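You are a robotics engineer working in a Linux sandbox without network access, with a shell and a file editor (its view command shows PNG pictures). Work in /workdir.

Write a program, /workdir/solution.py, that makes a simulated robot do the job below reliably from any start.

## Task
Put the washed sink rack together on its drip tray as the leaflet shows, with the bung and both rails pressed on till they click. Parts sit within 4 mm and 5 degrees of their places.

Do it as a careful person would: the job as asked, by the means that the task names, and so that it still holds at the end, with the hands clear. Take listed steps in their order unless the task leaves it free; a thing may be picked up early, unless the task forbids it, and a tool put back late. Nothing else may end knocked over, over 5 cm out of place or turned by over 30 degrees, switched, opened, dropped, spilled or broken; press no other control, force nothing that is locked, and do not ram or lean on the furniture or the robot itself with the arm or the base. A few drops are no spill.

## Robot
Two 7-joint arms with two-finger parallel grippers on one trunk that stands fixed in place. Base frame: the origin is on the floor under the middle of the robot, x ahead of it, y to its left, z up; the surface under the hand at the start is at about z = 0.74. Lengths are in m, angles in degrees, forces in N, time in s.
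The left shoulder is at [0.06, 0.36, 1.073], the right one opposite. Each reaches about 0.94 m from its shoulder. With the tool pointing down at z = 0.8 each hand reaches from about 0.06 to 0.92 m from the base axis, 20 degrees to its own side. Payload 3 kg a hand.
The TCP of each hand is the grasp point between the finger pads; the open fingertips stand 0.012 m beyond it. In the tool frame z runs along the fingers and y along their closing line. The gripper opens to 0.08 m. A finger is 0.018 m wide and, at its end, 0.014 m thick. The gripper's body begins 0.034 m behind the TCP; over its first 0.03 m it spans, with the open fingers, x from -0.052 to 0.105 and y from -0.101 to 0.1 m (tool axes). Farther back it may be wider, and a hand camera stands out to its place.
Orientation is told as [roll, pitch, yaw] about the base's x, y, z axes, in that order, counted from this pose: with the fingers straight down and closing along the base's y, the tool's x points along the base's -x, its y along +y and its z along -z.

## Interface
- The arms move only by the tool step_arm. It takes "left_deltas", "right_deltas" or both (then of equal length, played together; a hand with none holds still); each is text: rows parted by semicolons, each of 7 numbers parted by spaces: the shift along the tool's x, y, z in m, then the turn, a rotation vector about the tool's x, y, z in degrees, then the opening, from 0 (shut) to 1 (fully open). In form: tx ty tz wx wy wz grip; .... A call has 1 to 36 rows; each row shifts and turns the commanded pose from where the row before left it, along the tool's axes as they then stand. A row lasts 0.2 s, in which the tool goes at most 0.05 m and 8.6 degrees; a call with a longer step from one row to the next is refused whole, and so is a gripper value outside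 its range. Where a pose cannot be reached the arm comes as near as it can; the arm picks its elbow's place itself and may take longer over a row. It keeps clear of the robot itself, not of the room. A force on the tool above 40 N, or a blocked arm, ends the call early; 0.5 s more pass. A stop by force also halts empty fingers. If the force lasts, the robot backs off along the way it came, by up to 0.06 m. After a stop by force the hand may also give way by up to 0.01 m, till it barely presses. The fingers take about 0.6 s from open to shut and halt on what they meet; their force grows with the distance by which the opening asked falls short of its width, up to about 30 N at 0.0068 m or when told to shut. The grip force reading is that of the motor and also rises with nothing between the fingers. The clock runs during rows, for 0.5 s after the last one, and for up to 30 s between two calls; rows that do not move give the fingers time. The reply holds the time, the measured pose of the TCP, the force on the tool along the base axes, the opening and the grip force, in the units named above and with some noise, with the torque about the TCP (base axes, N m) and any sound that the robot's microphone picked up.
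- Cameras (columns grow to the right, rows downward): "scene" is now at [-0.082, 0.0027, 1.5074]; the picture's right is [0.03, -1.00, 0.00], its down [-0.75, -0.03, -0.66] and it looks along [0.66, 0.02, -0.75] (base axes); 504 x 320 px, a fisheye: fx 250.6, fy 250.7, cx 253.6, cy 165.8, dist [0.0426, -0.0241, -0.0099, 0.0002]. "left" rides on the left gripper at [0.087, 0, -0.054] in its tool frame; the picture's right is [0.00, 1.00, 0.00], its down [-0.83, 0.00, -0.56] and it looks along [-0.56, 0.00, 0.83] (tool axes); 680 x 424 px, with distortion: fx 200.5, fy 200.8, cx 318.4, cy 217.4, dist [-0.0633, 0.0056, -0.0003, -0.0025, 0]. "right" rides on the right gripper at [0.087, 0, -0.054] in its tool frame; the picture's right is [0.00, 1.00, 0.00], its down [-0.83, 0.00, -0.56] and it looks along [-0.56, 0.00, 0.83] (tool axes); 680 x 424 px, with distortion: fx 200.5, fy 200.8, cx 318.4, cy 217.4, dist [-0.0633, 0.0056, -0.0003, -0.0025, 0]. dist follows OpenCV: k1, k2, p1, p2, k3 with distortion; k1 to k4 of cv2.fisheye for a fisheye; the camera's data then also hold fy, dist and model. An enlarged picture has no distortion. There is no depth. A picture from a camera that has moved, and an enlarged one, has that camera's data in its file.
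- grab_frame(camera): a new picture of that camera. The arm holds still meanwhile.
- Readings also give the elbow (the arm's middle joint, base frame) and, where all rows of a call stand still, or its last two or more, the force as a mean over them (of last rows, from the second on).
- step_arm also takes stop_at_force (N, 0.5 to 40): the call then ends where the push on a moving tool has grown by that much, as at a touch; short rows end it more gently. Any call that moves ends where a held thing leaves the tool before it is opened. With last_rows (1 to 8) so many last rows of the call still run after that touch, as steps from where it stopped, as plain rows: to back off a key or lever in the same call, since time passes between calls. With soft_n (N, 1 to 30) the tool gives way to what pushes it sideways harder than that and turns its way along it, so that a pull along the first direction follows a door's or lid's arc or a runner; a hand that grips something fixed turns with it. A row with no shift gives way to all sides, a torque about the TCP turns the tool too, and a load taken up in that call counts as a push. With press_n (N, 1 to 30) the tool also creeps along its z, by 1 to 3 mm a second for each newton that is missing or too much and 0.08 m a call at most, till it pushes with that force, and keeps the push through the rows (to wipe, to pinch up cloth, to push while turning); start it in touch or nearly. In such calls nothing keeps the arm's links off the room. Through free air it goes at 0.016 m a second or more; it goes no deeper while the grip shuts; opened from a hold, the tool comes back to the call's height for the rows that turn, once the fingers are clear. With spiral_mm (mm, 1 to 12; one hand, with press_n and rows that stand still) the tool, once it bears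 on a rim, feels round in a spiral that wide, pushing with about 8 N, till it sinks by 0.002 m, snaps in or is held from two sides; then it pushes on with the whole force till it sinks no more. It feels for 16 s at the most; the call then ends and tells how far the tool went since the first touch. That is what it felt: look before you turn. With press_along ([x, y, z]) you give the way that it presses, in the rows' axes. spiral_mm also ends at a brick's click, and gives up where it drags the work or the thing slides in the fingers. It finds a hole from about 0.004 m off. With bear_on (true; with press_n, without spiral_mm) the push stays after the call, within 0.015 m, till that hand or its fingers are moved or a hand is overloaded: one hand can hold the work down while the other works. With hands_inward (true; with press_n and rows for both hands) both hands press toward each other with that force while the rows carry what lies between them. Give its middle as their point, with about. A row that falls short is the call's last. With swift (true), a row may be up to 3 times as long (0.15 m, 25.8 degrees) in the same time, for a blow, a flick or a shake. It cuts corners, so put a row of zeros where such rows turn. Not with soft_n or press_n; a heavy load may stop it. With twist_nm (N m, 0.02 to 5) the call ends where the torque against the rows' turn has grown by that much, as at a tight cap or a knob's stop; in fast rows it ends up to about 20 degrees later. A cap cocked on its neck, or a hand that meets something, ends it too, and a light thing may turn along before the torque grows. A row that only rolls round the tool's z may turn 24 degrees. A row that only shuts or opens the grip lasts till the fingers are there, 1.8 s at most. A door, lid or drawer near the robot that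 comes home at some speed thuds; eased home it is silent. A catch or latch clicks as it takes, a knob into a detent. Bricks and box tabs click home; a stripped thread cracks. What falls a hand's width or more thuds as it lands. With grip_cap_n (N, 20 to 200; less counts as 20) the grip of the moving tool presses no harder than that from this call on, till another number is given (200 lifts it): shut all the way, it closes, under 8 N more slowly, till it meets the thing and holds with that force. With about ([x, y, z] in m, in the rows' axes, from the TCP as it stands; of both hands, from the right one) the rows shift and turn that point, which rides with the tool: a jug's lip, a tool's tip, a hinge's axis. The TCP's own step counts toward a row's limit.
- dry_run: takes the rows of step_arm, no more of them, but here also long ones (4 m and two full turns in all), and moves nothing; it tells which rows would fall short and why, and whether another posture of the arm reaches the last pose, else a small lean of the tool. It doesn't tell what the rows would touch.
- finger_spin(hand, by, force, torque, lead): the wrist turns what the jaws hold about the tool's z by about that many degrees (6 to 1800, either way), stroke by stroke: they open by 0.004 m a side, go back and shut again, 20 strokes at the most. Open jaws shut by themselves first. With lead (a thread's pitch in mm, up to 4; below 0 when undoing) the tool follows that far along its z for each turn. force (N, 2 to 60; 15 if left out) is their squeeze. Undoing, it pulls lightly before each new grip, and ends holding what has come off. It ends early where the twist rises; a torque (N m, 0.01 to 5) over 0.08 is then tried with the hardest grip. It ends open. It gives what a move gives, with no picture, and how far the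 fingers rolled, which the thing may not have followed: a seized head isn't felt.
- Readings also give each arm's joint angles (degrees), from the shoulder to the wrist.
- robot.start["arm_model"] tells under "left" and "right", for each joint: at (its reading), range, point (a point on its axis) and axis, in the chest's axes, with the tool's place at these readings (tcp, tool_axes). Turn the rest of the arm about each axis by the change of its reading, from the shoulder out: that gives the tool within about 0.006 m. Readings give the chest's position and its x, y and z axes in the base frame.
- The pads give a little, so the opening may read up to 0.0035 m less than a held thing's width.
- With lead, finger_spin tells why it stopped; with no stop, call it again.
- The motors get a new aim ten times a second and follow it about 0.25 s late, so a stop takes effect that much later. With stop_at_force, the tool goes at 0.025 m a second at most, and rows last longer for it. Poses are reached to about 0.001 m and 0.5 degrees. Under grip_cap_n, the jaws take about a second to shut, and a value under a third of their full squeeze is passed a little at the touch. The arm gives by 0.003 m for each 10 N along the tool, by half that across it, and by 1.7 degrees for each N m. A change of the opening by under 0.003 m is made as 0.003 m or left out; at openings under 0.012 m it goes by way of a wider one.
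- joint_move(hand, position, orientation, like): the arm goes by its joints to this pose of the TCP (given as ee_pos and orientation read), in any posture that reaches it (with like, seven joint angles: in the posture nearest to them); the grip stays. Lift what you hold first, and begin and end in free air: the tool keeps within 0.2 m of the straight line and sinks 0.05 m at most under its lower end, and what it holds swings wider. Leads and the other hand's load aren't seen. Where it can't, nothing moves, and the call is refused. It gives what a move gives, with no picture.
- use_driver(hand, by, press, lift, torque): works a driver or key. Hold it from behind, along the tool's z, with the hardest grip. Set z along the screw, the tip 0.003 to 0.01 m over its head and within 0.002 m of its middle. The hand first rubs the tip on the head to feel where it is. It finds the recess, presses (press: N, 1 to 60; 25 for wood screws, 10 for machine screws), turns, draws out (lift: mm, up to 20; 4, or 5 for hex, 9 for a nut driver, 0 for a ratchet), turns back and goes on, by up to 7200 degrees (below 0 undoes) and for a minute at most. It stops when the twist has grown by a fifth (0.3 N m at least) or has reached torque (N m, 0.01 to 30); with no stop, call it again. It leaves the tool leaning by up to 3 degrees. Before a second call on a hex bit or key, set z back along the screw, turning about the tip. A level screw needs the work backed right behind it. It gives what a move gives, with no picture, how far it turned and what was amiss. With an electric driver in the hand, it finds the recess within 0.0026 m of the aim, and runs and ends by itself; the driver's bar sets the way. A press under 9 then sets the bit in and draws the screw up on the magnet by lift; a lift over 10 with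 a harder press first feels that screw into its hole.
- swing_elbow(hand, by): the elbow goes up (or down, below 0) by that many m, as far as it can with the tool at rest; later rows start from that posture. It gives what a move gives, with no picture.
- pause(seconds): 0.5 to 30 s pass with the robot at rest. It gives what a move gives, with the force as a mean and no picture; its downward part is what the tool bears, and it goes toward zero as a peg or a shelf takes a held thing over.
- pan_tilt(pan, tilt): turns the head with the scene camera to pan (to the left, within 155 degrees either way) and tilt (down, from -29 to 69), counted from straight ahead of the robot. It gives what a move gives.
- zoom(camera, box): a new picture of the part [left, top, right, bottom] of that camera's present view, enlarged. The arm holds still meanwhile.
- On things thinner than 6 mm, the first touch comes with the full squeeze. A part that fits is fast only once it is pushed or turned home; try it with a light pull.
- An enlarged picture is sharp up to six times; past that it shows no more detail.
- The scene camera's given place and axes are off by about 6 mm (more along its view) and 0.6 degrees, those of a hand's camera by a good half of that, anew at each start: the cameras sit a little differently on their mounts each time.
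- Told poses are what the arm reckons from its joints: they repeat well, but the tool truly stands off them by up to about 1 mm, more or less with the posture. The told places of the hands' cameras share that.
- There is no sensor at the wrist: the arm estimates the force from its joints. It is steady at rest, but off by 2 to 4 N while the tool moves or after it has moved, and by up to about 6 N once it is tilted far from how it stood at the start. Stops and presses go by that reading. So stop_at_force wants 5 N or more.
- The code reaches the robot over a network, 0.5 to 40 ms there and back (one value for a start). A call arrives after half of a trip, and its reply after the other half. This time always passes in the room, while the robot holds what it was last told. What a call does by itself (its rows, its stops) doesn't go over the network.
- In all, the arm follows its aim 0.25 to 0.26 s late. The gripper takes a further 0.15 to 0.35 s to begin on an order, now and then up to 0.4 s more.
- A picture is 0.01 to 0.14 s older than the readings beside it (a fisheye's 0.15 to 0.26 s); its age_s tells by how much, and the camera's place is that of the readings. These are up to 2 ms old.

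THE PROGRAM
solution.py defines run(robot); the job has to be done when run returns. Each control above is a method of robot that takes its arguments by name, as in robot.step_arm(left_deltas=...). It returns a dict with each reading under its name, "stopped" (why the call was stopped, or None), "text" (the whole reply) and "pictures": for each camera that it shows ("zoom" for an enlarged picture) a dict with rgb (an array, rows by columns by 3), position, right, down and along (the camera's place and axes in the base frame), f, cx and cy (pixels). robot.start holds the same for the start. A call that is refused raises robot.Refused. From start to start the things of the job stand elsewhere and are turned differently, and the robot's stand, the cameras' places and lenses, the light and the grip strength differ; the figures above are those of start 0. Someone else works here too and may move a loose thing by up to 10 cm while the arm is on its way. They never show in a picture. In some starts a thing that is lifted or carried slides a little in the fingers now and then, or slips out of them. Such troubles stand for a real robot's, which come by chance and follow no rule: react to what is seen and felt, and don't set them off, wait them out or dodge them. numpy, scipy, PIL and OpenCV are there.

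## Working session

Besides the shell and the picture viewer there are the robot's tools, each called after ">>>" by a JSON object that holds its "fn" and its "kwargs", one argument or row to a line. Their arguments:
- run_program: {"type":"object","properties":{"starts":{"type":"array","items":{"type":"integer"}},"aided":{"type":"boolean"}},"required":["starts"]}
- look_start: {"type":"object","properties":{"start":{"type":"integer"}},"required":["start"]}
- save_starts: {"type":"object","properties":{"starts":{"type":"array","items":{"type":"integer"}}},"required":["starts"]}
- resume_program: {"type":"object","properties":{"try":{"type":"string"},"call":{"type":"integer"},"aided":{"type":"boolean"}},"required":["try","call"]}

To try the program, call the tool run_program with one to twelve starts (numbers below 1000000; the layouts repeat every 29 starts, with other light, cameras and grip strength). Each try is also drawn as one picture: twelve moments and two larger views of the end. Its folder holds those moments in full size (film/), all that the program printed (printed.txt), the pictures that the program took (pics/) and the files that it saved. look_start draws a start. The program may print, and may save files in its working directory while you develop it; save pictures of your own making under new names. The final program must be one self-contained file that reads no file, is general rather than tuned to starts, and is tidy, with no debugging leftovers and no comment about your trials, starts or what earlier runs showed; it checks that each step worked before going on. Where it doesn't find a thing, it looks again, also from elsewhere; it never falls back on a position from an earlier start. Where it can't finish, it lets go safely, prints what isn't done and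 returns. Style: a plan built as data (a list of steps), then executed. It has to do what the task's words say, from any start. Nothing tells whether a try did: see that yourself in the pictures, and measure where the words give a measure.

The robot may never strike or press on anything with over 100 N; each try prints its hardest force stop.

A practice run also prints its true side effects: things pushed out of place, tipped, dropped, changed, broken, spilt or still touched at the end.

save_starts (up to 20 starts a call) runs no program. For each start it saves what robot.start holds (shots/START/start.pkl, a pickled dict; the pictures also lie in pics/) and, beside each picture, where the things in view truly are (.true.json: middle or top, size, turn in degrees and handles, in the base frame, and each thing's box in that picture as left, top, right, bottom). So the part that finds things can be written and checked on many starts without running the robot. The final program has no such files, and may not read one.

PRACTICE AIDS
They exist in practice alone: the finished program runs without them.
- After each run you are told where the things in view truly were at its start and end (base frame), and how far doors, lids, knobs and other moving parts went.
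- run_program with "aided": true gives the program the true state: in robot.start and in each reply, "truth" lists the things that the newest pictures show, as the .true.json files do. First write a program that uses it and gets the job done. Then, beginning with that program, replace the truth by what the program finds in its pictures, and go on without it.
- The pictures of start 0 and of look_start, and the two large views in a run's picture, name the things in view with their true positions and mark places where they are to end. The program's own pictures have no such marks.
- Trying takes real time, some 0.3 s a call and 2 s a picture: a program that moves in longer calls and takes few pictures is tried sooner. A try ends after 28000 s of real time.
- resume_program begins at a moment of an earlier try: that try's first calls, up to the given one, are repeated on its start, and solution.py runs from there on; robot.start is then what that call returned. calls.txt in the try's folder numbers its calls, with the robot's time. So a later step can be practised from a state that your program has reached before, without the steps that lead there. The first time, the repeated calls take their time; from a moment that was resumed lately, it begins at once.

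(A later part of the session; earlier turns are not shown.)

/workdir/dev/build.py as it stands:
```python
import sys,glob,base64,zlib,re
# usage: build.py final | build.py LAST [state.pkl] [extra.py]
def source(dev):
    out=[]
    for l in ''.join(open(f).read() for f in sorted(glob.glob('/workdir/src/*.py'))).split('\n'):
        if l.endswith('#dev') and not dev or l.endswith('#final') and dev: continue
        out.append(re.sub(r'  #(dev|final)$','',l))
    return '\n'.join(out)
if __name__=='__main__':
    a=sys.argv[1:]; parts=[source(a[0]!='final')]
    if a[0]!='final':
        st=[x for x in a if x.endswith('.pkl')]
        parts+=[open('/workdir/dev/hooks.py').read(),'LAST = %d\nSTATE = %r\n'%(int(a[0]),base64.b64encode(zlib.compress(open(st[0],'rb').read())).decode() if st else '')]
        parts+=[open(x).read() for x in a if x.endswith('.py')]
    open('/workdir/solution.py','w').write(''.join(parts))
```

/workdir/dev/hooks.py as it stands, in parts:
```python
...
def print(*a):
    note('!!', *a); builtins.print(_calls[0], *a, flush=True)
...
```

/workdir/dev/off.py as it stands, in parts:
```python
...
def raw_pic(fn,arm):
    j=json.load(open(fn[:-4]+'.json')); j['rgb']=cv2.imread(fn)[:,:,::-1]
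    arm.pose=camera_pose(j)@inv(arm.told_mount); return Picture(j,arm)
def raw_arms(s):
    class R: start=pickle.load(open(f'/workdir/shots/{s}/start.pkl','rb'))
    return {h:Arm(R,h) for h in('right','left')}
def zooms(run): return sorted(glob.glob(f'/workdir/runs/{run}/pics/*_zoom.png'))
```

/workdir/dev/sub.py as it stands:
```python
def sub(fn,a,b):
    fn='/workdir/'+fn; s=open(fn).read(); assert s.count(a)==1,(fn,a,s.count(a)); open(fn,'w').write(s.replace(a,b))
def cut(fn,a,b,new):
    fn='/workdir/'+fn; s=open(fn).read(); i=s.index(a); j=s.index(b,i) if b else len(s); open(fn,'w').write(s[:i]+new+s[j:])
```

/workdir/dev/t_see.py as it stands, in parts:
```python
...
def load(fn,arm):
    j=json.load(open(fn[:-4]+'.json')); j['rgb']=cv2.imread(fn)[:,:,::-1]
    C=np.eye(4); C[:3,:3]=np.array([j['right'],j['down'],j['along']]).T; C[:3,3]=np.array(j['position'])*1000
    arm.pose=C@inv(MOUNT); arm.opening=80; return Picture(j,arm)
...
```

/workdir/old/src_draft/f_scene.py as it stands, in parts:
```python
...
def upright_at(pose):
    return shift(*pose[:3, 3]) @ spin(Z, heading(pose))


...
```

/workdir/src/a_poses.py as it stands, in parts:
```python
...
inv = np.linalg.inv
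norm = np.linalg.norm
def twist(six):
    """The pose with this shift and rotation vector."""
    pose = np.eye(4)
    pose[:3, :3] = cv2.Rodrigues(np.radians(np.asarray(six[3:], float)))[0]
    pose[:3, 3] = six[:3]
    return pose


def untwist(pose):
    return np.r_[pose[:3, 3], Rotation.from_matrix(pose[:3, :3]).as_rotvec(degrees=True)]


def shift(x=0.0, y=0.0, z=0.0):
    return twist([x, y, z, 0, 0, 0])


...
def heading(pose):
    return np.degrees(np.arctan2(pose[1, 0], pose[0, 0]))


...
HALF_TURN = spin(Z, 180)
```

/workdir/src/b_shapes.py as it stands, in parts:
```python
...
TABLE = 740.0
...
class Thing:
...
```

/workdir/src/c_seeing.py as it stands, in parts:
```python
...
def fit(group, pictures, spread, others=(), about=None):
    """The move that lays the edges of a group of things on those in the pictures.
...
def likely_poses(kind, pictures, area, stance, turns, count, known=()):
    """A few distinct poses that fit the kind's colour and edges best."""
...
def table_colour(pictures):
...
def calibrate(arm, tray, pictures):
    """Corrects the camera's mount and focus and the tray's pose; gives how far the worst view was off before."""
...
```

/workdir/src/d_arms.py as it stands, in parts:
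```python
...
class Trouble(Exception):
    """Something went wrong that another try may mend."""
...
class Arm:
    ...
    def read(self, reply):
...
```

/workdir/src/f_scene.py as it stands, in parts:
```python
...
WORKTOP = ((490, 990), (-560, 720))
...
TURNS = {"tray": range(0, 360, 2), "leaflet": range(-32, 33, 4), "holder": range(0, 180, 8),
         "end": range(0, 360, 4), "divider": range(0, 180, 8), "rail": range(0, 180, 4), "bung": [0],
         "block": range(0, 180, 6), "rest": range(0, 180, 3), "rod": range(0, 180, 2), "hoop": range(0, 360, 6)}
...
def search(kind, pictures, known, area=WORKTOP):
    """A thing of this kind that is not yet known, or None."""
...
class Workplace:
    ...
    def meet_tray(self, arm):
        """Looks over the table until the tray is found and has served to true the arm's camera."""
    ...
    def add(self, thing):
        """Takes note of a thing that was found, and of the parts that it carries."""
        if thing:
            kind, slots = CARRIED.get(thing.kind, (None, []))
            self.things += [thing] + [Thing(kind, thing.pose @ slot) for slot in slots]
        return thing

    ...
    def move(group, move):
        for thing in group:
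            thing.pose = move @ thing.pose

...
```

View /tmp/m.jpg

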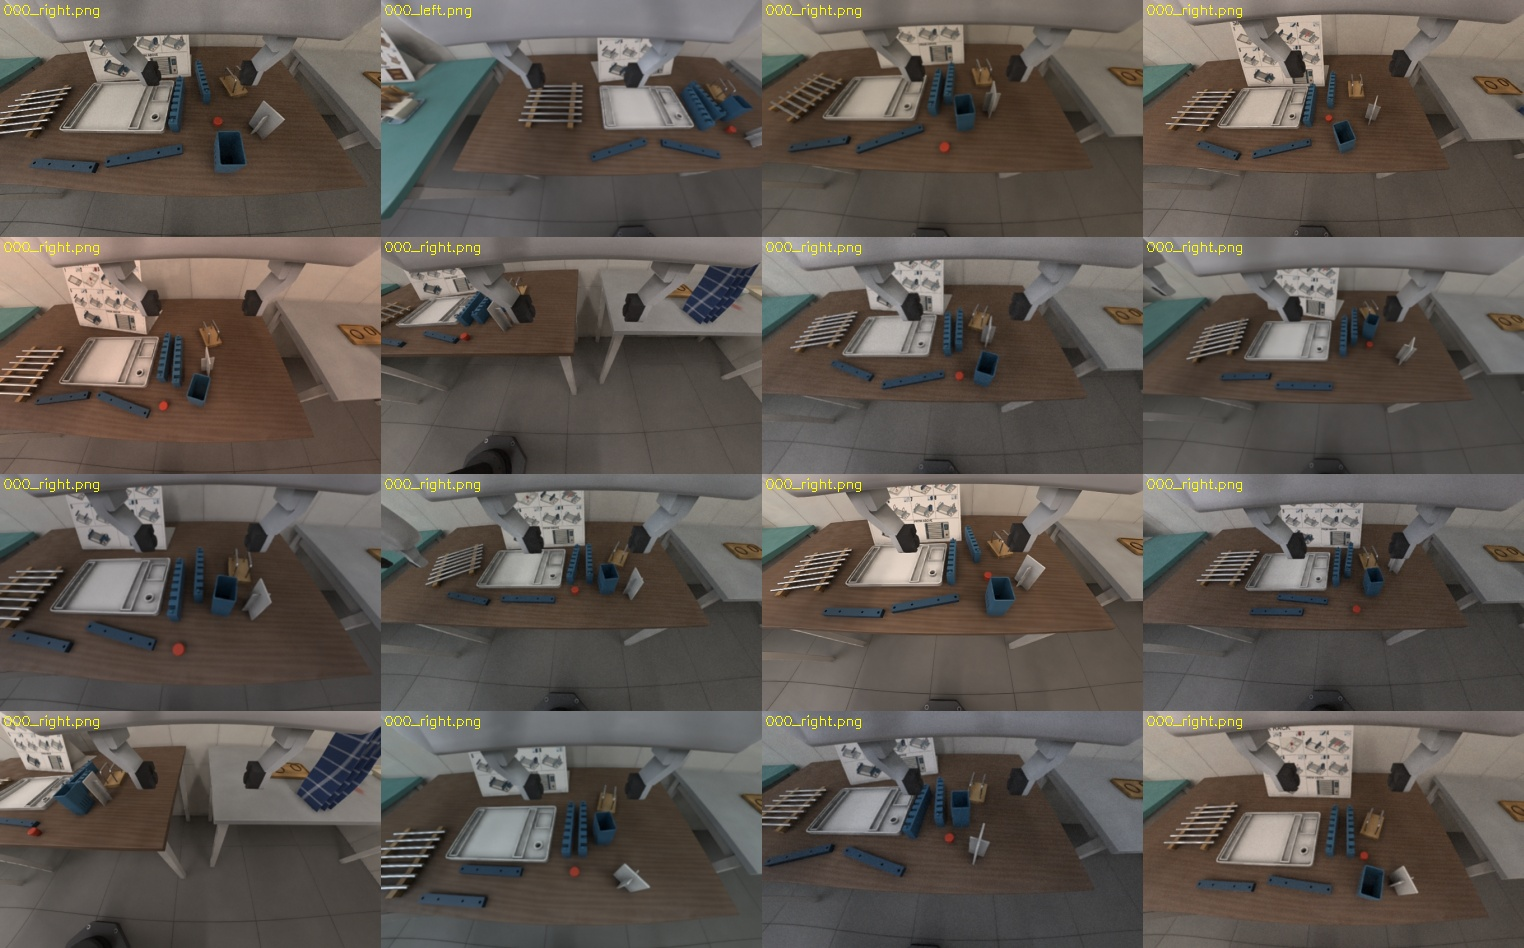

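>>> {"fn": "save_starts", "kwargs": {
  "starts": [201,202,203,204,205,206,207,208,209,210,211,212,213,214,215,216,217,218,219,220]
}}

```text
shots/201: start.pkl, pics/000_scene.true.json, pics/000_right.true.json, pics/000_left.true.json
shots/202: start.pkl, pics/000_scene.true.json, pics/000_right.true.json, pics/000_left.true.json
shots/203: start.pkl, pics/000_scene.true.json, pics/000_right.true.json, pics/000_left.true.json
shots/204: start.pkl, pics/000_scene.true.json, pics/000_right.true.json, pics/000_left.true.json
shots/205: start.pkl, pics/000_scene.true.json, pics/000_right.true.json, pics/000_left.true.json
shots/206: start.pkl, pics/000_scene.true.json, pics/000_right.true.json, pics/000_left.true.json
shots/207: start.pkl, pics/000_scene.true.json, pics/000_right.true.json, pics/000_left.true.json
shots/208: start.pkl, pics/000_scene.true.json, pics/000_right.true.json, pics/000_left.true.json
shots/209: start.pkl, pics/000_scene.true.json, pics/000_right.true.json, pics/000_left.true.json
shots/210: start.pkl, pics/000_scene.true.json, pics/000_right.true.json, pics/000_left.true.json
shots/211: start.pkl, pics/000_scene.true.json, pics/000_right.true.json, pics/000_left.true.json
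shots/212: start.pkl, pics/000_scene.true.json, pics/000_right.true.json, pics/000_left.true.json
shots/213: start.pkl, pics/000_scene.true.json, pics/000_right.true.json, pics/000_left.true.json
shots/214: start.pkl, pics/000_scene.true.json, pics/000_right.true.json, pics/000_left.true.json
shots/215: start.pkl, pics/000_scene.true.json, pics/000_right.true.json, pics/000_left.true.json
shots/216: start.pkl, pics/000_scene.true.json, pics/000_right.true.json, pics/000_left.true.json
shots/217: start.pkl, pics/000_scene.true.json, pics/000_right.true.json, pics/000_left.true.json
shots/218: start.pkl, pics/000_scene.true.json, pics/000_right.true.json, pics/000_left.true.json
shots/219: start.pkl, pics/000_scene.true.json, pics/000_right.true.json, pics/000_left.true.json
shots/220: start.pkl, pics/000_scene.true.json, pics/000_right.true.json, pics/000_left.true.json
```

>>> {"fn": "save_starts", "kwargs": {
  "starts": [221,222,223,224,225,226,227,228,229,230,231,232,233,234,235,236,237,238,239,240]
}}

```text
shots/221: start.pkl, pics/000_scene.true.json, pics/000_right.true.json, pics/000_left.true.json
shots/222: start.pkl, pics/000_scene.true.json, pics/000_right.true.json, pics/000_left.true.json
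shots/223: start.pkl, pics/000_scene.true.json, pics/000_right.true.json, pics/000_left.true.json
shots/224: start.pkl, pics/000_scene.true.json, pics/000_right.true.json, pics/000_left.true.json
shots/225: start.pkl, pics/000_scene.true.json, pics/000_right.true.json, pics/000_left.true.json
shots/226: start.pkl, pics/000_scene.true.json, pics/000_right.true.json, pics/000_left.true.json
shots/227: start.pkl, pics/000_scene.true.json, pics/000_right.true.json, pics/000_left.true.json
shots/228: start.pkl, pics/000_scene.true.json, pics/000_right.true.json, pics/000_left.true.json
shots/229: start.pkl, pics/000_scene.true.json, pics/000_right.true.json, pics/000_left.true.json
shots/230: start.pkl, pics/000_scene.true.json, pics/000_right.true.json, pics/000_left.true.json
shots/231: start.pkl, pics/000_scene.true.json, pics/000_right.true.json, pics/000_left.true.json
shots/232: start.pkl, pics/000_scene.true.json, pics/000_right.true.json, pics/000_left.true.json
shots/233: start.pkl, pics/000_scene.true.json, pics/000_right.true.json, pics/000_left.true.json
shots/234: start.pkl, pics/000_scene.true.json, pics/000_right.true.json, pics/000_left.true.json
shots/235: start.pkl, pics/000_scene.true.json, pics/000_right.true.json, pics/000_left.true.json
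shots/236: start.pkl, pics/000_scene.true.json, pics/000_right.true.json, pics/000_left.true.json
shots/237: start.pkl, pics/000_scene.true.json, pics/000_right.true.json, pics/000_left.true.json
shots/238: start.pkl, pics/000_scene.true.json, pics/000_right.true.json, pics/000_left.true.json
shots/239: start.pkl, pics/000_scene.true.json, pics/000_right.true.json, pics/000_left.true.json
shots/240: start.pkl, pics/000_scene.true.json, pics/000_right.true.json, pics/000_left.true.json
```

>>> {"fn": "save_starts", "kwargs": {
  "starts": [241,242,243,244,245,246,247,248,249,250,251,252,253,254,255,256,257,258,259,260]
}}

```text
shots/241: start.pkl, pics/000_scene.true.json, pics/000_right.true.json, pics/000_left.true.json
shots/242: start.pkl, pics/000_scene.true.json, pics/000_right.true.json, pics/000_left.true.json
shots/243: start.pkl, pics/000_scene.true.json, pics/000_right.true.json, pics/000_left.true.json
shots/244: start.pkl, pics/000_scene.true.json, pics/000_right.true.json, pics/000_left.true.json
shots/245: start.pkl, pics/000_scene.true.json, pics/000_right.true.json, pics/000_left.true.json
shots/246: start.pkl, pics/000_scene.true.json, pics/000_right.true.json, pics/000_left.true.json
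shots/247: start.pkl, pics/000_scene.true.json, pics/000_right.true.json, pics/000_left.true.json
shots/248: start.pkl, pics/000_scene.true.json, pics/000_right.true.json, pics/000_left.true.json
shots/249: start.pkl, pics/000_scene.true.json, pics/000_right.true.json, pics/000_left.true.json
shots/250: start.pkl, pics/000_scene.true.json, pics/000_right.true.json, pics/000_left.true.json
shots/251: start.pkl, pics/000_scene.true.json, pics/000_right.true.json, pics/000_left.true.json
shots/252: start.pkl, pics/000_scene.true.json, pics/000_right.true.json, pics/000_left.true.json
shots/253: start.pkl, pics/000_scene.true.json, pics/000_right.true.json, pics/000_left.true.json
shots/254: start.pkl, pics/000_scene.true.json, pics/000_right.true.json, pics/000_left.true.json
shots/255: start.pkl, pics/000_scene.true.json, pics/000_right.true.json, pics/000_left.true.json
shots/256: start.pkl, pics/000_scene.true.json, pics/000_right.true.json, pics/000_left.true.json
shots/257: start.pkl, pics/000_scene.true.json, pics/000_right.true.json, pics/000_left.true.json
shots/258: start.pkl, pics/000_scene.true.json, pics/000_right.true.json, pics/000_left.true.json
shots/259: start.pkl, pics/000_scene.true.json, pics/000_right.true.json, pics/000_left.true.json
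shots/260: start.pkl, pics/000_scene.true.json, pics/000_right.true.json, pics/000_left.true.json
```

>>> {"fn": "save_starts", "kwargs": {
  "starts": [261,262,263,264,265,266,267,268,269,270,271,272,273,274,275,276,277,278,279,280]
}}

```text
shots/261: start.pkl, pics/000_scene.true.json, pics/000_right.true.json, pics/000_left.true.json
shots/262: start.pkl, pics/000_scene.true.json, pics/000_right.true.json, pics/000_left.true.json
shots/263: start.pkl, pics/000_scene.true.json, pics/000_right.true.json, pics/000_left.true.json
shots/264: start.pkl, pics/000_scene.true.json, pics/000_right.true.json, pics/000_left.true.json
shots/265: start.pkl, pics/000_scene.true.json, pics/000_right.true.json, pics/000_left.true.json
shots/266: start.pkl, pics/000_scene.true.json, pics/000_right.true.json, pics/000_left.true.json
shots/267: start.pkl, pics/000_scene.true.json, pics/000_right.true.json, pics/000_left.true.json
shots/268: start.pkl, pics/000_scene.true.json, pics/000_right.true.json, pics/000_left.true.json
shots/269: start.pkl, pics/000_scene.true.json, pics/000_right.true.json, pics/000_left.true.json
shots/270: start.pkl, pics/000_scene.true.json, pics/000_right.true.json, pics/000_left.true.json
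shots/271: start.pkl, pics/000_scene.true.json, pics/000_right.true.json, pics/000_left.true.json
shots/272: start.pkl, pics/000_scene.true.json, pics/000_right.true.json, pics/000_left.true.json
shots/273: start.pkl, pics/000_scene.true.json, pics/000_right.true.json, pics/000_left.true.json
shots/274: start.pkl, pics/000_scene.true.json, pics/000_right.true.json, pics/000_left.true.json
shots/275: start.pkl, pics/000_scene.true.json, pics/000_right.true.json, pics/000_left.true.json
shots/276: start.pkl, pics/000_scene.true.json, pics/000_right.true.json, pics/000_left.true.json
shots/277: start.pkl, pics/000_scene.true.json, pics/000_right.true.json, pics/000_left.true.json
shots/278: start.pkl, pics/000_scene.true.json, pics/000_right.true.json, pics/000_left.true.json
shots/279: start.pkl, pics/000_scene.true.json, pics/000_right.true.json, pics/000_left.true.json
shots/280: start.pkl, pics/000_scene.true.json, pics/000_right.true.json, pics/000_left.true.json
```

>>> {"fn": "save_starts", "kwargs": {
  "starts": [281,282,283,284,285,286,287,288,289,290,291,292,293,294,295,296,297,298,299,300]
}}

```text
shots/281: start.pkl, pics/000_scene.true.json, pics/000_right.true.json, pics/000_left.true.json
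shots/282: start.pkl, pics/000_scene.true.json, pics/000_right.true.json, pics/000_left.true.json
shots/283: start.pkl, pics/000_scene.true.json, pics/000_right.true.json, pics/000_left.true.json
shots/284: start.pkl, pics/000_scene.true.json, pics/000_right.true.json, pics/000_left.true.json
shots/285: start.pkl, pics/000_scene.true.json, pics/000_right.true.json, pics/000_left.true.json
shots/286: start.pkl, pics/000_scene.true.json, pics/000_right.true.json, pics/000_left.true.json
shots/287: start.pkl, pics/000_scene.true.json, pics/000_right.true.json, pics/000_left.true.json
shots/288: start.pkl, pics/000_scene.true.json, pics/000_right.true.json, pics/000_left.true.json
shots/289: start.pkl, pics/000_scene.true.json, pics/000_right.true.json, pics/000_left.true.json
shots/290: start.pkl, pics/000_scene.true.json, pics/000_right.true.json, pics/000_left.true.json
shots/291: start.pkl, pics/000_scene.true.json, pics/000_right.true.json, pics/000_left.true.json
shots/292: start.pkl, pics/000_scene.true.json, pics/000_right.true.json, pics/000_left.true.json
shots/293: start.pkl, pics/000_scene.true.json, pics/000_right.true.json, pics/000_left.true.json
shots/294: start.pkl, pics/000_scene.true.json, pics/000_right.true.json, pics/000_left.true.json
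shots/295: start.pkl, pics/000_scene.true.json, pics/000_right.true.json, pics/000_left.true.json
shots/296: start.pkl, pics/000_scene.true.json, pics/000_right.true.json, pics/000_left.true.json
shots/297: start.pkl, pics/000_scene.true.json, pics/000_right.true.json, pics/000_left.true.json
shots/298: start.pkl, pics/000_scene.true.json, pics/000_right.true.json, pics/000_left.true.json
shots/299: start.pkl, pics/000_scene.true.json, pics/000_right.true.json, pics/000_left.true.json
shots/300: start.pkl, pics/000_scene.true.json, pics/000_right.true.json, pics/000_left.true.json
```

```bash
cd /workdir && cat > dev/t_cams.py <<'EOF'
import glob,json,cv2,numpy as np,pickle,os
np.set_printoptions(precision=2,suppress=True,linewidth=170)
dirs={int(d.split('/')[1]):d+'/pics' for d in glob.glob('shots/*')}
ran=set()
for d in sorted(glob.glob('runs/*_start*')):
    s=int(d.split('start')[1])
    if os.path.exists(d+'/pics/000_right.png') and int(d[5:8])>=18: dirs.setdefault(s,d+'/pics'); ran.add(s)
rows={}
for s,d in dirs.items():
    for h in ('right','left'):
        j=json.load(open(f'{d}/000_{h}.json')); im=cv2.imread(f'{d}/000_{h}.png')[:,:,::-1].astype(np.float32)
        g=np.stack(np.meshgrid(np.arange(.53,.9,.006),np.arange(-.45,.6,.006),[.74]),-1).reshape(-1,3)
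        L=(g-j['position'])@np.array([j['right'],j['down'],j['along']]).T; L=L[(L[:,2]>.05)&(np.hypot(L[:,0],L[:,1])<1.3*L[:,2])]
        K=np.array([[j['f'],0,j['cx']],[0,j['fy'],j['cy']],[0,0,1]])
        px=cv2.projectPoints(L,np.zeros(3),np.zeros(3),K,np.array(j['dist'],float))[0][:,0].astype(int); px=px[(px[:,1]>0)&(px[:,1]<300)&(px[:,0]>0)&(px[:,0]<680)]
        S=cv2.GaussianBlur(im,(0,0),1)[px[:,1],px[:,0]]; w=np.log((S[:,0]+6)/(S[:,2]+6)); t=np.median(S[w>np.quantile(w,.6)],0)
        gray=im.mean(2); lap=cv2.filter2D(gray,-1,np.array([[1,-2,1],[-2,4,-2],[1,-2,1]],np.float32))/6
        noise=np.sqrt((lap[:140]**2)[np.abs(lap[:140])<np.quantile(np.abs(lap[:140]),.95)].mean())
        def gq(sig):
            b=cv2.GaussianBlur(gray,(0,0),sig); return np.quantile(np.hypot(cv2.Sobel(b,-1,1,0),cv2.Sobel(b,-1,0,1)),.998)
        sharp=gq(.7)/gq(2)
        # fingertips: dark pads
        tips=[]
        for x0,x1 in ((180,290),(360,470)):
            roi=cv2.GaussianBlur(im,(0,0),1)[255:350,x0:x1]; m=((roi.max(2)<t[0]*.62)&(np.ptp(roi,axis=2)<12)).astype(np.uint8); m=cv2.morphologyEx(m,cv2.MORPH_OPEN,np.ones((7,7)))
            n,lab,st,c=cv2.connectedComponentsWithStats(m)
            k=1+st[1:,4].argmax() if n>1 else 0; tips.append(c[k]+(x0,255))
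        tips=np.array(tips)
        rows[s,h]=[t[1],np.log(t[0]/t[2]),np.log(t[1]**2/t[0]/t[2]),noise/t[1]*60,sharp,*tips.mean(0),tips[1,0]-tips[0,0],*j['position']]
keys=list(rows); A=np.array([rows[k] for k in keys]); pickle.dump((keys,A),open('/tmp/cams.pkl','wb'))
R=np.array([k[0] in ran for k in keys]); print(len(keys),R.sum())
for i,n in enumerate('light warm green noise sharp tipx tipy span px py pz'.split()):
    o=np.argsort(A[:,i]); f=lambda ks:' '.join('%d%s%s=%.2f'%(keys[k][0],keys[k][1][0],'*'*int(R[k]),A[k,i]) for k in ks)
    print(n,'med %.2f ran %.2f..%.2f'%(np.median(A[:,i]),A[R,i].min(),A[R,i].max()),'| lo',f(o[:4]),'| hi',f(o[::-1][:4]))
for k in ((5127,'right'),(94,'left'),(7,'left'),(7,'right')): print(k,np.array(rows[k]))
EOF
python3 dev/t_cams.py
```

```text
452 132
light med 55.42 ran 38.84..73.57 | lo 284r=36.81 245l=37.60 300051l=38.13 105r*=38.84 | hi 276r=77.93 236r=76.64 224r=76.30 296l=75.94
warm med 0.47 ran 0.24..0.82 | lo 37l*=0.24 217r=0.25 20023r=0.25 245l=0.25 | hi 4r*=0.82 300045l=0.79 6l*=0.69 1003r=0.68
green med -0.02 ran -0.11..0.06 | lo 6r*=-0.11 300057r=-0.11 220l=-0.09 300056l=-0.09 | hi 61l*=0.06 3r*=0.05 299r=0.05 274r=0.05
noise med 0.53 ran 0.27..1.31 | lo 300059r=0.23 20038r=0.24 296l=0.25 300059l=0.25 | hi 217l=1.33 17r*=1.31 20037r=1.25 264r=1.16
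sharp med 2.27 ran 1.67..3.07 | lo 3r*=1.67 292r=1.70 1001r=1.71 300059l=1.72 | hi 28r*=3.07 62r*=3.01 20r*=2.93 20029r=2.91
tipx med 317.00 ran 301.97..326.28 | lo 4r*=301.97 296r=304.33 5r*=304.62 1007l=304.73 | hi 20030l=327.76 224r=327.71 231r=327.37 1003r=327.25
tipy med 299.13 ran 280.49..311.39 | lo 4r*=280.49 215l=286.54 20022r=287.53 296l=287.76 | hi 20035r=321.36 296r=312.84 1002l=312.82 10r*=311.39
span med 185.57 ran 134.95..205.33 | lo 4r*=134.95 300045l=166.07 12r*=169.92 228r=170.08 | hi 20035r=217.18 265l=208.96 230r=207.73 236l=206.28
px med 0.46 ran 0.27..0.58 | lo 300043l=0.26 234l=0.26 225l=0.26 233l=0.26 | hi 215r=0.59 230r=0.58 36r*=0.58 275r=0.57
py med 0.03 ran -0.71..0.75 | lo 3r*=-0.71 237r=-0.71 20038r=-0.71 20021r=-0.71 | hi 2l*=0.75 204l=0.75 1005l=0.75 59l*=0.75
pz med 1.08 ran 1.03..1.13 | lo 250l=1.03 206l=1.03 1005l=1.03 228l=1.03 | hi 20029r=1.14 20028r=1.14 296l=1.14 238l=1.14
(5127, 'right') [ 55.19   0.54   0.01   1.05   2.91 322.4  291.9  170.81   0.53  -0.18   1.03]
(94, 'left') [ 61.93   0.42  -0.04   0.27   1.79 314.85 288.51 173.05   0.47   0.35   1.11]
(7, 'left') [ 51.86   0.48  -0.04   0.62   2.39 322.05 309.49 188.07   0.4    0.29   1.11]
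(7, 'right') [ 45.71   0.44  -0.03   0.4    2.36 319.54 297.42 185.26   0.55  -0.16   1.11]
```

```bash
cd /workdir && grep -n "^def search(" -A26 src/f_scene.py; grep -n "^def calibrate" -A14 src/c_seeing.py; grep -n "def meet_tray" -A16 src/f_scene.py; cat > dev/t_mount.py <<'EOF'
exec(open('/workdir/dev/off.py').read())
def note(*a): pass
# meet_tray offline, with the camera further off its told place than it was
rng=np.random.default_rng(int(sys.argv[1])); S=float(sys.argv[2])
class W(Workplace):
    def __init__(s,P): s.P=P; s.n=0
    def look_all_over(s,arm,nearer=0):
        s.n+=1
        if s.n>1: raise Trouble('second round')
        return s.P
for run in sys.argv[3:]:
    Zs=zooms(run)
    for side,idx in (('right',range(6)),('left',range(6,10))):
        if run.startswith('048_start5127') and side=='left': continue
        arm=raw_arms(5127)[side]; P=[raw_pic(Zs[i],arm) for i in idx]; t0=time.time()
        told=arm.told_mount
        try: tray,_=W(P).meet_tray(arm)
        except Trouble: print(run,side,'FAILS'); continue
        true,tp=arm.mount,tray.pose; out=[]
        for k in range(4):
            e=rng.normal(0,S,6)*(3.5,3.5,5,.35,.35,.35); arm.told_mount=true@twist(e)
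            try:
                tray,_=W(P).meet_tray(arm); d=norm((arm.mount-true)[:3,3]); t=norm(untwist(inv(tp)@tray.pose))
                out.append('%.0f:%.1f%s'%(norm(e[:3]),d,'' if d<1 and t<1 else '(BAD %.0f)'%t))
            except Trouble: out.append('%.0f:FAIL'%norm(e[:3]))
        print(run,side[0],untwist(inv(true)@told).round(1),*out,'%.0fs'%(time.time()-t0),flush=True)
EOF
(python3 dev/t_mount.py 1 1.5 048_start5127 048_start25 046_start94 048_start28 > /tmp/o1 &  python3 dev/t_mount.py 2 1.5 046_start91 046_start105 046_start97 047_start20 > /tmp/o2; wait); cat /tmp/o1 /tmp/o2
```

```text
35:def search(kind, pictures, known, area=WORKTOP):
36-    """A thing of this kind that is not yet known, or None."""
37-    spread, count, rounds, least = 3 * FLAT, 4, 4, 0.38
38-    if kind == "tray":
39-        spread, count, rounds, least = np.array([4, 4, 3, 0.4, 0.4, 2]), 10, 1, 0.62
40-    if kind == "leaflet":
41-        spread, area = np.array([4, 6, 0, 0, 2, 2]), BEHIND_WORKTOP
42-    stance, ruled_out = shift(z=TABLE) @ STANCES.get(kind, np.eye(4)), list(known)
43-    for _ in range(rounds):
44-        offers = []
45-        for pose in likely_poses(kind, pictures, area, stance, TURNS[kind], count, ruled_out):
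46-            found = fit([Thing(kind, pose)], pictures, spread, known)
47-            thing = Thing(kind, found.move @ pose)
48-            offers.append((found.support + colour_share(thing, pictures, known) / 2, found, thing))
49-        if not offers:
50-            break
51-        score, found, thing = max(offers, key=lambda offer: offer[0])
52-        note("search", kind, thing.pose[:3, 3], round(heading(thing.pose)), round(score, 2), round(found.support, 2), found.count)  #dev
53-        if found.support > least and score > 0.75 and found.count > 60:
54-            return thing
55-        ruled_out.append(thing)
56-    return None
57-
58-
59-def search_near(lost, pictures, known):
60-    """Where a thing that was pushed has got to, or None."""
61-    kind, area, offers = lost.kind, [(value - 160, value + 160) for value in lost.middle[:2]], []
442:def calibrate(arm, tray, pictures):
443-    """Corrects the camera's mount and focus and the tray's pose; gives how far the worst view was off before."""
444-    sightings, worst = [], 0.0
445-    for picture in pictures:
446-        found = fit([tray], [picture], np.array([3, 3, 3, 0.5, 0.5, 0.7]))
447-        if found.count > 150 and found.support > 0.35:
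448-            pose = found.move @ tray.pose
449-            points, along, across = model_edges(Thing("tray", pose), picture, ())
450-            worst = max(worst, norm(moved(inv(found.move), points) - points, axis=1).mean())
451-            offsets, weights, pixel = edge_offers(picture, points, along, across, 1.2, rising=True)
452-            weights *= np.exp(-0.5 * (offsets / 0.5) ** 2)
453-            offset = offsets[np.arange(len(points)), weights.argmax(1)]
454-            sightings.append((picture.tool, moved(inv(pose), points), across @ pose[:3, :3],
455-                              moved(inv(picture.camera), points + offset[:, None] * across),
456-                              weights.max(1) / np.hypot(0.5, pixel)))
218:    def meet_tray(self, arm):
219-        """Looks over the table until the tray is found and has served to true the arm's camera."""
220-        for nearer in (0, 40, 80):
221-            pictures = self.look_all_over(arm, nearer)
222-            arm.table_colour = table_colour(pictures)
223-            for picture in pictures:
224-                arm.mount, arm.zoom = arm.told_mount, 1.0
225-                tray = search("tray", [picture], [])
226-                if tray:
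227-                    tray.pose = shift(z=TABLE - tray.pose[2, 3]) @ upright_at(tray.pose)
228-                    if any(calibrate(arm, tray, pictures) < 1.5 for _ in range(4)):
229-                        note("calibrated", arm.side, tray.pose[:3, 3], heading(tray.pose), untwist(inv(arm.told_mount) @ arm.mount), arm.zoom)  #dev
230-                        return tray, pictures
231-        raise Trouble("the tray is not to be seen")
232-
233-    def survey(self):
234-        pictures = []
048_start5127 r [ 2.3 -0.   9.   0.5 -0.  -0.1] 5:0.0 5:0.0 5:0.0 4:0.0 11s
048_start25 r [ 0.1 -0.  -3.6  0.3 -0.3  0.3] 17:0.0 13:0.0 9:0.1 5:0.0 14s
048_start25 l [-2.3 -1.7  5.2  0.1 -0.1 -0.1] 6:0.2 10:0.0 8:0.2 13:0.7 12s
046_start94 r [-1.3 -3.6 -4.   0.7 -0.2 -0.5] 6:0.0 6:0.0 8:0.1 5:0.0 11s
046_start94 l [-0.8 -4.   9.8 -0.1 -0.2 -0.4] 11:1.6(BAD 0) 10:0.1 11:0.3 5:0.3 12s
048_start28 r [ 1.9  5.   7.3 -0.1  0.1 -0.3] 22:0.2 10:0.1 3:0.1 10:0.2 25s
048_start28 l [-2.8 -0.1 13.9 -0.   0.   0.2] 4:0.5 10:0.5 17:0.0 6:0.4 13s
046_start91 r [ 1.3 -0.3 -4.6  0.3 -0.1  0.2] 4:0.0 5:0.0 6:0.0 8:0.0 12s
046_start91 l [-2.  -2.7 11.5  0.1  0.2 -0.4] 17:0.5 9:0.1 10:0.1 8:0.3 15s
046_start105 r [ 3.  -2.4  6.   0.5 -0.3 -0.2] 14:0.1 19:0.0 4:0.0 18:0.1 15s
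046_start105 l [-4.5  1.9 -2.5  0.1 -0.1 -0.3] 5:0.0 4:0.0 8:0.0 8:0.0 14s
046_start97 r [ 0.3  0.6 -4.2  0.1 -0.6 -0. ] 7:0.0 7:0.0 13:0.0 9:0.1 13s
046_start97 l [-1.6 -3.4 -1.   0.1  0.1  0. ] 4:0.0 11:0.0 9:0.0 8:0.2 12s
047_start20 r [-1.3 -1.   1.2  0.1 -0.  -0.1] 11:0.1 10:0.0 6:0.0 13:0.0 14s
047_start20 l [-0.9  2.1 -3.2  0.5  0.3 -0.1] 8:0.1 16:0.4 10:0.4 6:0.2 14s
```

```bash
cd /workdir && python3 - <<'EOF'
exec(open('/workdir/dev/sub.py').read())
sub('src/f_scene.py','np.array([4, 4, 3, 0.4, 0.4, 2]), 10, 1, 0.62','np.array([4, 4, 5, 0.4, 0.4, 2]), 5, 1, 0.5')
sub('src/f_scene.py','''        offers = []
        for pose in likely_poses(kind, pictures, area, stance, TURNS[kind], count, ruled_out):
            found = fit([Thing(kind, pose)], pictures, spread, known)
            thing = Thing(kind, found.move @ pose)
''','''        offers, poses = [], likely_poses(kind, pictures, area, stance, TURNS[kind], count, ruled_out)
        # Only their finer edges tell which way round these are.
        for pose in poses + [pose @ HALF_TURN for pose in poses if kind in ("tray", "end")]:
            found = fit([Thing(kind, pose)], pictures, spread, known)
            thing = Thing(kind, found.move @ pose)
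''')
EOF
cat > /tmp/a.py <<'EOF'
exec(open('/workdir/dev/off.py').read())
def note(*a): pass
for run in sys.argv[1:]:
    Zs=zooms(run)
    for side,idx in (('right',range(6)),('left',range(6,10))):
        if run.startswith('048_start5127') and side=='left': continue
        arm=raw_arms(5127)[side]; P=[raw_pic(Zs[i],arm) for i in idx]; arm.table_colour=table_colour(P); out=[]
        for p in P:
            poses=likely_poses('tray',[p],WORKTOP,shift(z=TABLE),TURNS['tray'],5,[]); poses+=[q@HALF_TURN for q in poses]; g=b=0
            for q in poses:
                f=fit([Thing('tray',q)],[p],np.array([4,4,5,.4,.4,2]),[]); r=f.move@q
                if f.count<=60: continue
                if norm(r[:2,3]-(776,98))<20 and abs(heading(r))<4: g=max(g,f.support)
                else: b=max(b,f.support)
            out.append('%.2f/%.2f'%(g,b))
        t=search('tray',P[:1],[]); t.pose=shift(z=TABLE-t.pose[2,3])@upright_at(t.pose); seq=[]
        for k in range(6):
            w=calibrate(arm,t,P); seq.append('%.1f(%.1f %.4f)'%(w,untwist(inv(arm.told_mount)@arm.mount)[2],arm.zoom))
        print(run,side[0],*out,'\n     ',*seq,flush=True)
EOF
(python3 /tmp/a.py 048_start5127 046_start94 048_start28 > /tmp/o1 &  python3 /tmp/a.py 046_start91 046_start105 048_start25 > /tmp/o2; wait); cat /tmp/o1 /tmp/o2
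```

```text
048_start5127 r 0.88/0.41 0.83/0.42 0.52/0.40 0.85/0.46 0.00/0.27 0.88/0.42 
      10.2(-8.8 1.0018) 0.4(-9.0 1.0023) 0.4(-9.0 1.0024) 0.4(-9.0 1.0024) 0.4(-9.0 1.0024) 0.4(-9.0 1.0024)
046_start94 r 0.88/0.42 0.85/0.42 0.00/0.39 0.88/0.47 0.00/0.17 0.89/0.42 
      9.6(3.8 1.0032) 0.4(3.9 1.0030) 0.4(3.9 1.0030) 0.4(3.9 1.0030) 0.4(3.9 1.0030) 0.4(3.9 1.0030)
046_start94 l 0.67/0.29 0.71/0.34 0.73/0.37 0.64/0.36 
      9.7(-9.0 1.0032) 0.8(-9.8 1.0050) 0.6(-10.1 1.0062) 0.5(-10.3 1.0070) 0.5(-10.5 1.0074) 0.5(-10.6 1.0077)
048_start28 r 0.88/0.42 0.84/0.41 0.63/0.29 0.87/0.45 0.00/0.25 0.89/0.42 
      8.8(-6.6 1.0002) 0.7(-7.3 1.0026) 0.4(-7.4 1.0030) 0.4(-7.4 1.0031) 0.4(-7.4 1.0031) 0.4(-7.4 1.0031)
048_start28 l 0.88/0.41 0.90/0.43 0.89/0.58 0.82/0.45 
      12.8(-11.0 0.9975) 1.3(-13.9 1.0052) 0.4(-14.3 1.0067) 0.3(-14.4 1.0071) 0.3(-14.4 1.0072) 0.3(-14.4 1.0072)
046_start91 r 0.87/0.41 0.84/0.41 0.60/0.30 0.84/0.44 0.00/0.29 0.88/0.42 
      8.4(4.7 1.0023) 0.6(4.6 1.0028) 0.6(4.5 1.0029) 0.6(4.5 1.0029) 0.6(4.5 1.0029) 0.6(4.5 1.0029)
046_start91 l 0.82/0.36 0.85/0.41 0.86/0.54 0.77/0.43 
      12.1(-11.4 1.0008) 0.3(-11.5 1.0013) 0.3(-11.6 1.0015) 0.3(-11.6 1.0016) 0.3(-11.6 1.0016) 0.3(-11.6 1.0016)
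046_start105 r 0.89/0.41 0.84/0.41 0.00/0.34 0.85/0.43 0.00/0.32 0.89/0.41 
      7.5(-5.8 1.0047) 0.7(-6.0 1.0057) 0.6(-6.1 1.0058) 0.6(-6.1 1.0059) 0.6(-6.1 1.0059) 0.6(-6.1 1.0059)
046_start105 l 0.81/0.37 0.83/0.39 0.85/0.51 0.76/0.42 
      8.0(2.8 1.0045) 0.3(2.5 1.0058) 0.2(2.4 1.0062) 0.2(2.3 1.0063) 0.2(2.3 1.0063) 0.2(2.3 1.0063)
048_start25 r 0.89/0.42 0.84/0.41 0.63/0.27 0.86/0.45 0.00/0.37 0.90/0.42 
      7.3(3.8 1.0024) 0.5(3.6 1.0028) 0.5(3.6 1.0029) 0.5(3.6 1.0029) 0.4(3.6 1.0029) 0.5(3.6 1.0029)
048_start25 l 0.75/0.32 0.78/0.36 0.78/0.48 0.71/0.40 
      5.1(-4.5 1.0057) 0.9(-5.2 1.0082) 0.8(-5.5 1.0094) 0.7(-5.7 1.0098) 0.6(-5.7 1.0101) 0.6(-5.8 1.0102)
```

```bash
cd /workdir && python3 dev/build.py 16 && cat dev/sumry.py
```

```text
import sys,re,numpy as np
for r in sys.argv[1:]:
    print(r); cur=''; L=open(r+'/notes.txt').read().split('\n'); prev=''
    for l in L:
        if ' == ' in l: cur=l.split('==')[1].strip()
        m=re.search(r'in hand \[(.*)\] (.*)',l)
        if m:
            v=[float(x) for x in m[1].split()]
            if max(map(abs,v))>1.6 or float(m[2].split()[0])<0.6: print('  ',cur,'|',l.strip())
        m=re.search(r'after \[(.*)\] (.*)',l)
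        if m:
            v=[float(x) for x in m[1].split()]
            if max(map(abs,v))>2 or float(m[2].split()[0])<0.55: print('  ',cur,'|',l.strip())
        m=re.search(r'before take \[(.*)\] (.*)',l)
        if m:
            v=[float(x) for x in m[1].split()]
            if max(map(abs,v))>2.5 or float(m[2].split()[0])<0.55: print('  ',cur,'|',l.strip())
        if re.search('LOST|!!|SPIRAL|RETRY|SAGGED|FINGERTIPS|make room|STOPPED',l) and 'it sank' not in l: print('  ',cur,'|',l.strip()[:130], ('<- '+prev.strip()[:40]) if 'SPIRAL' in l else '')
        if ' down ' in l: prev=l
```

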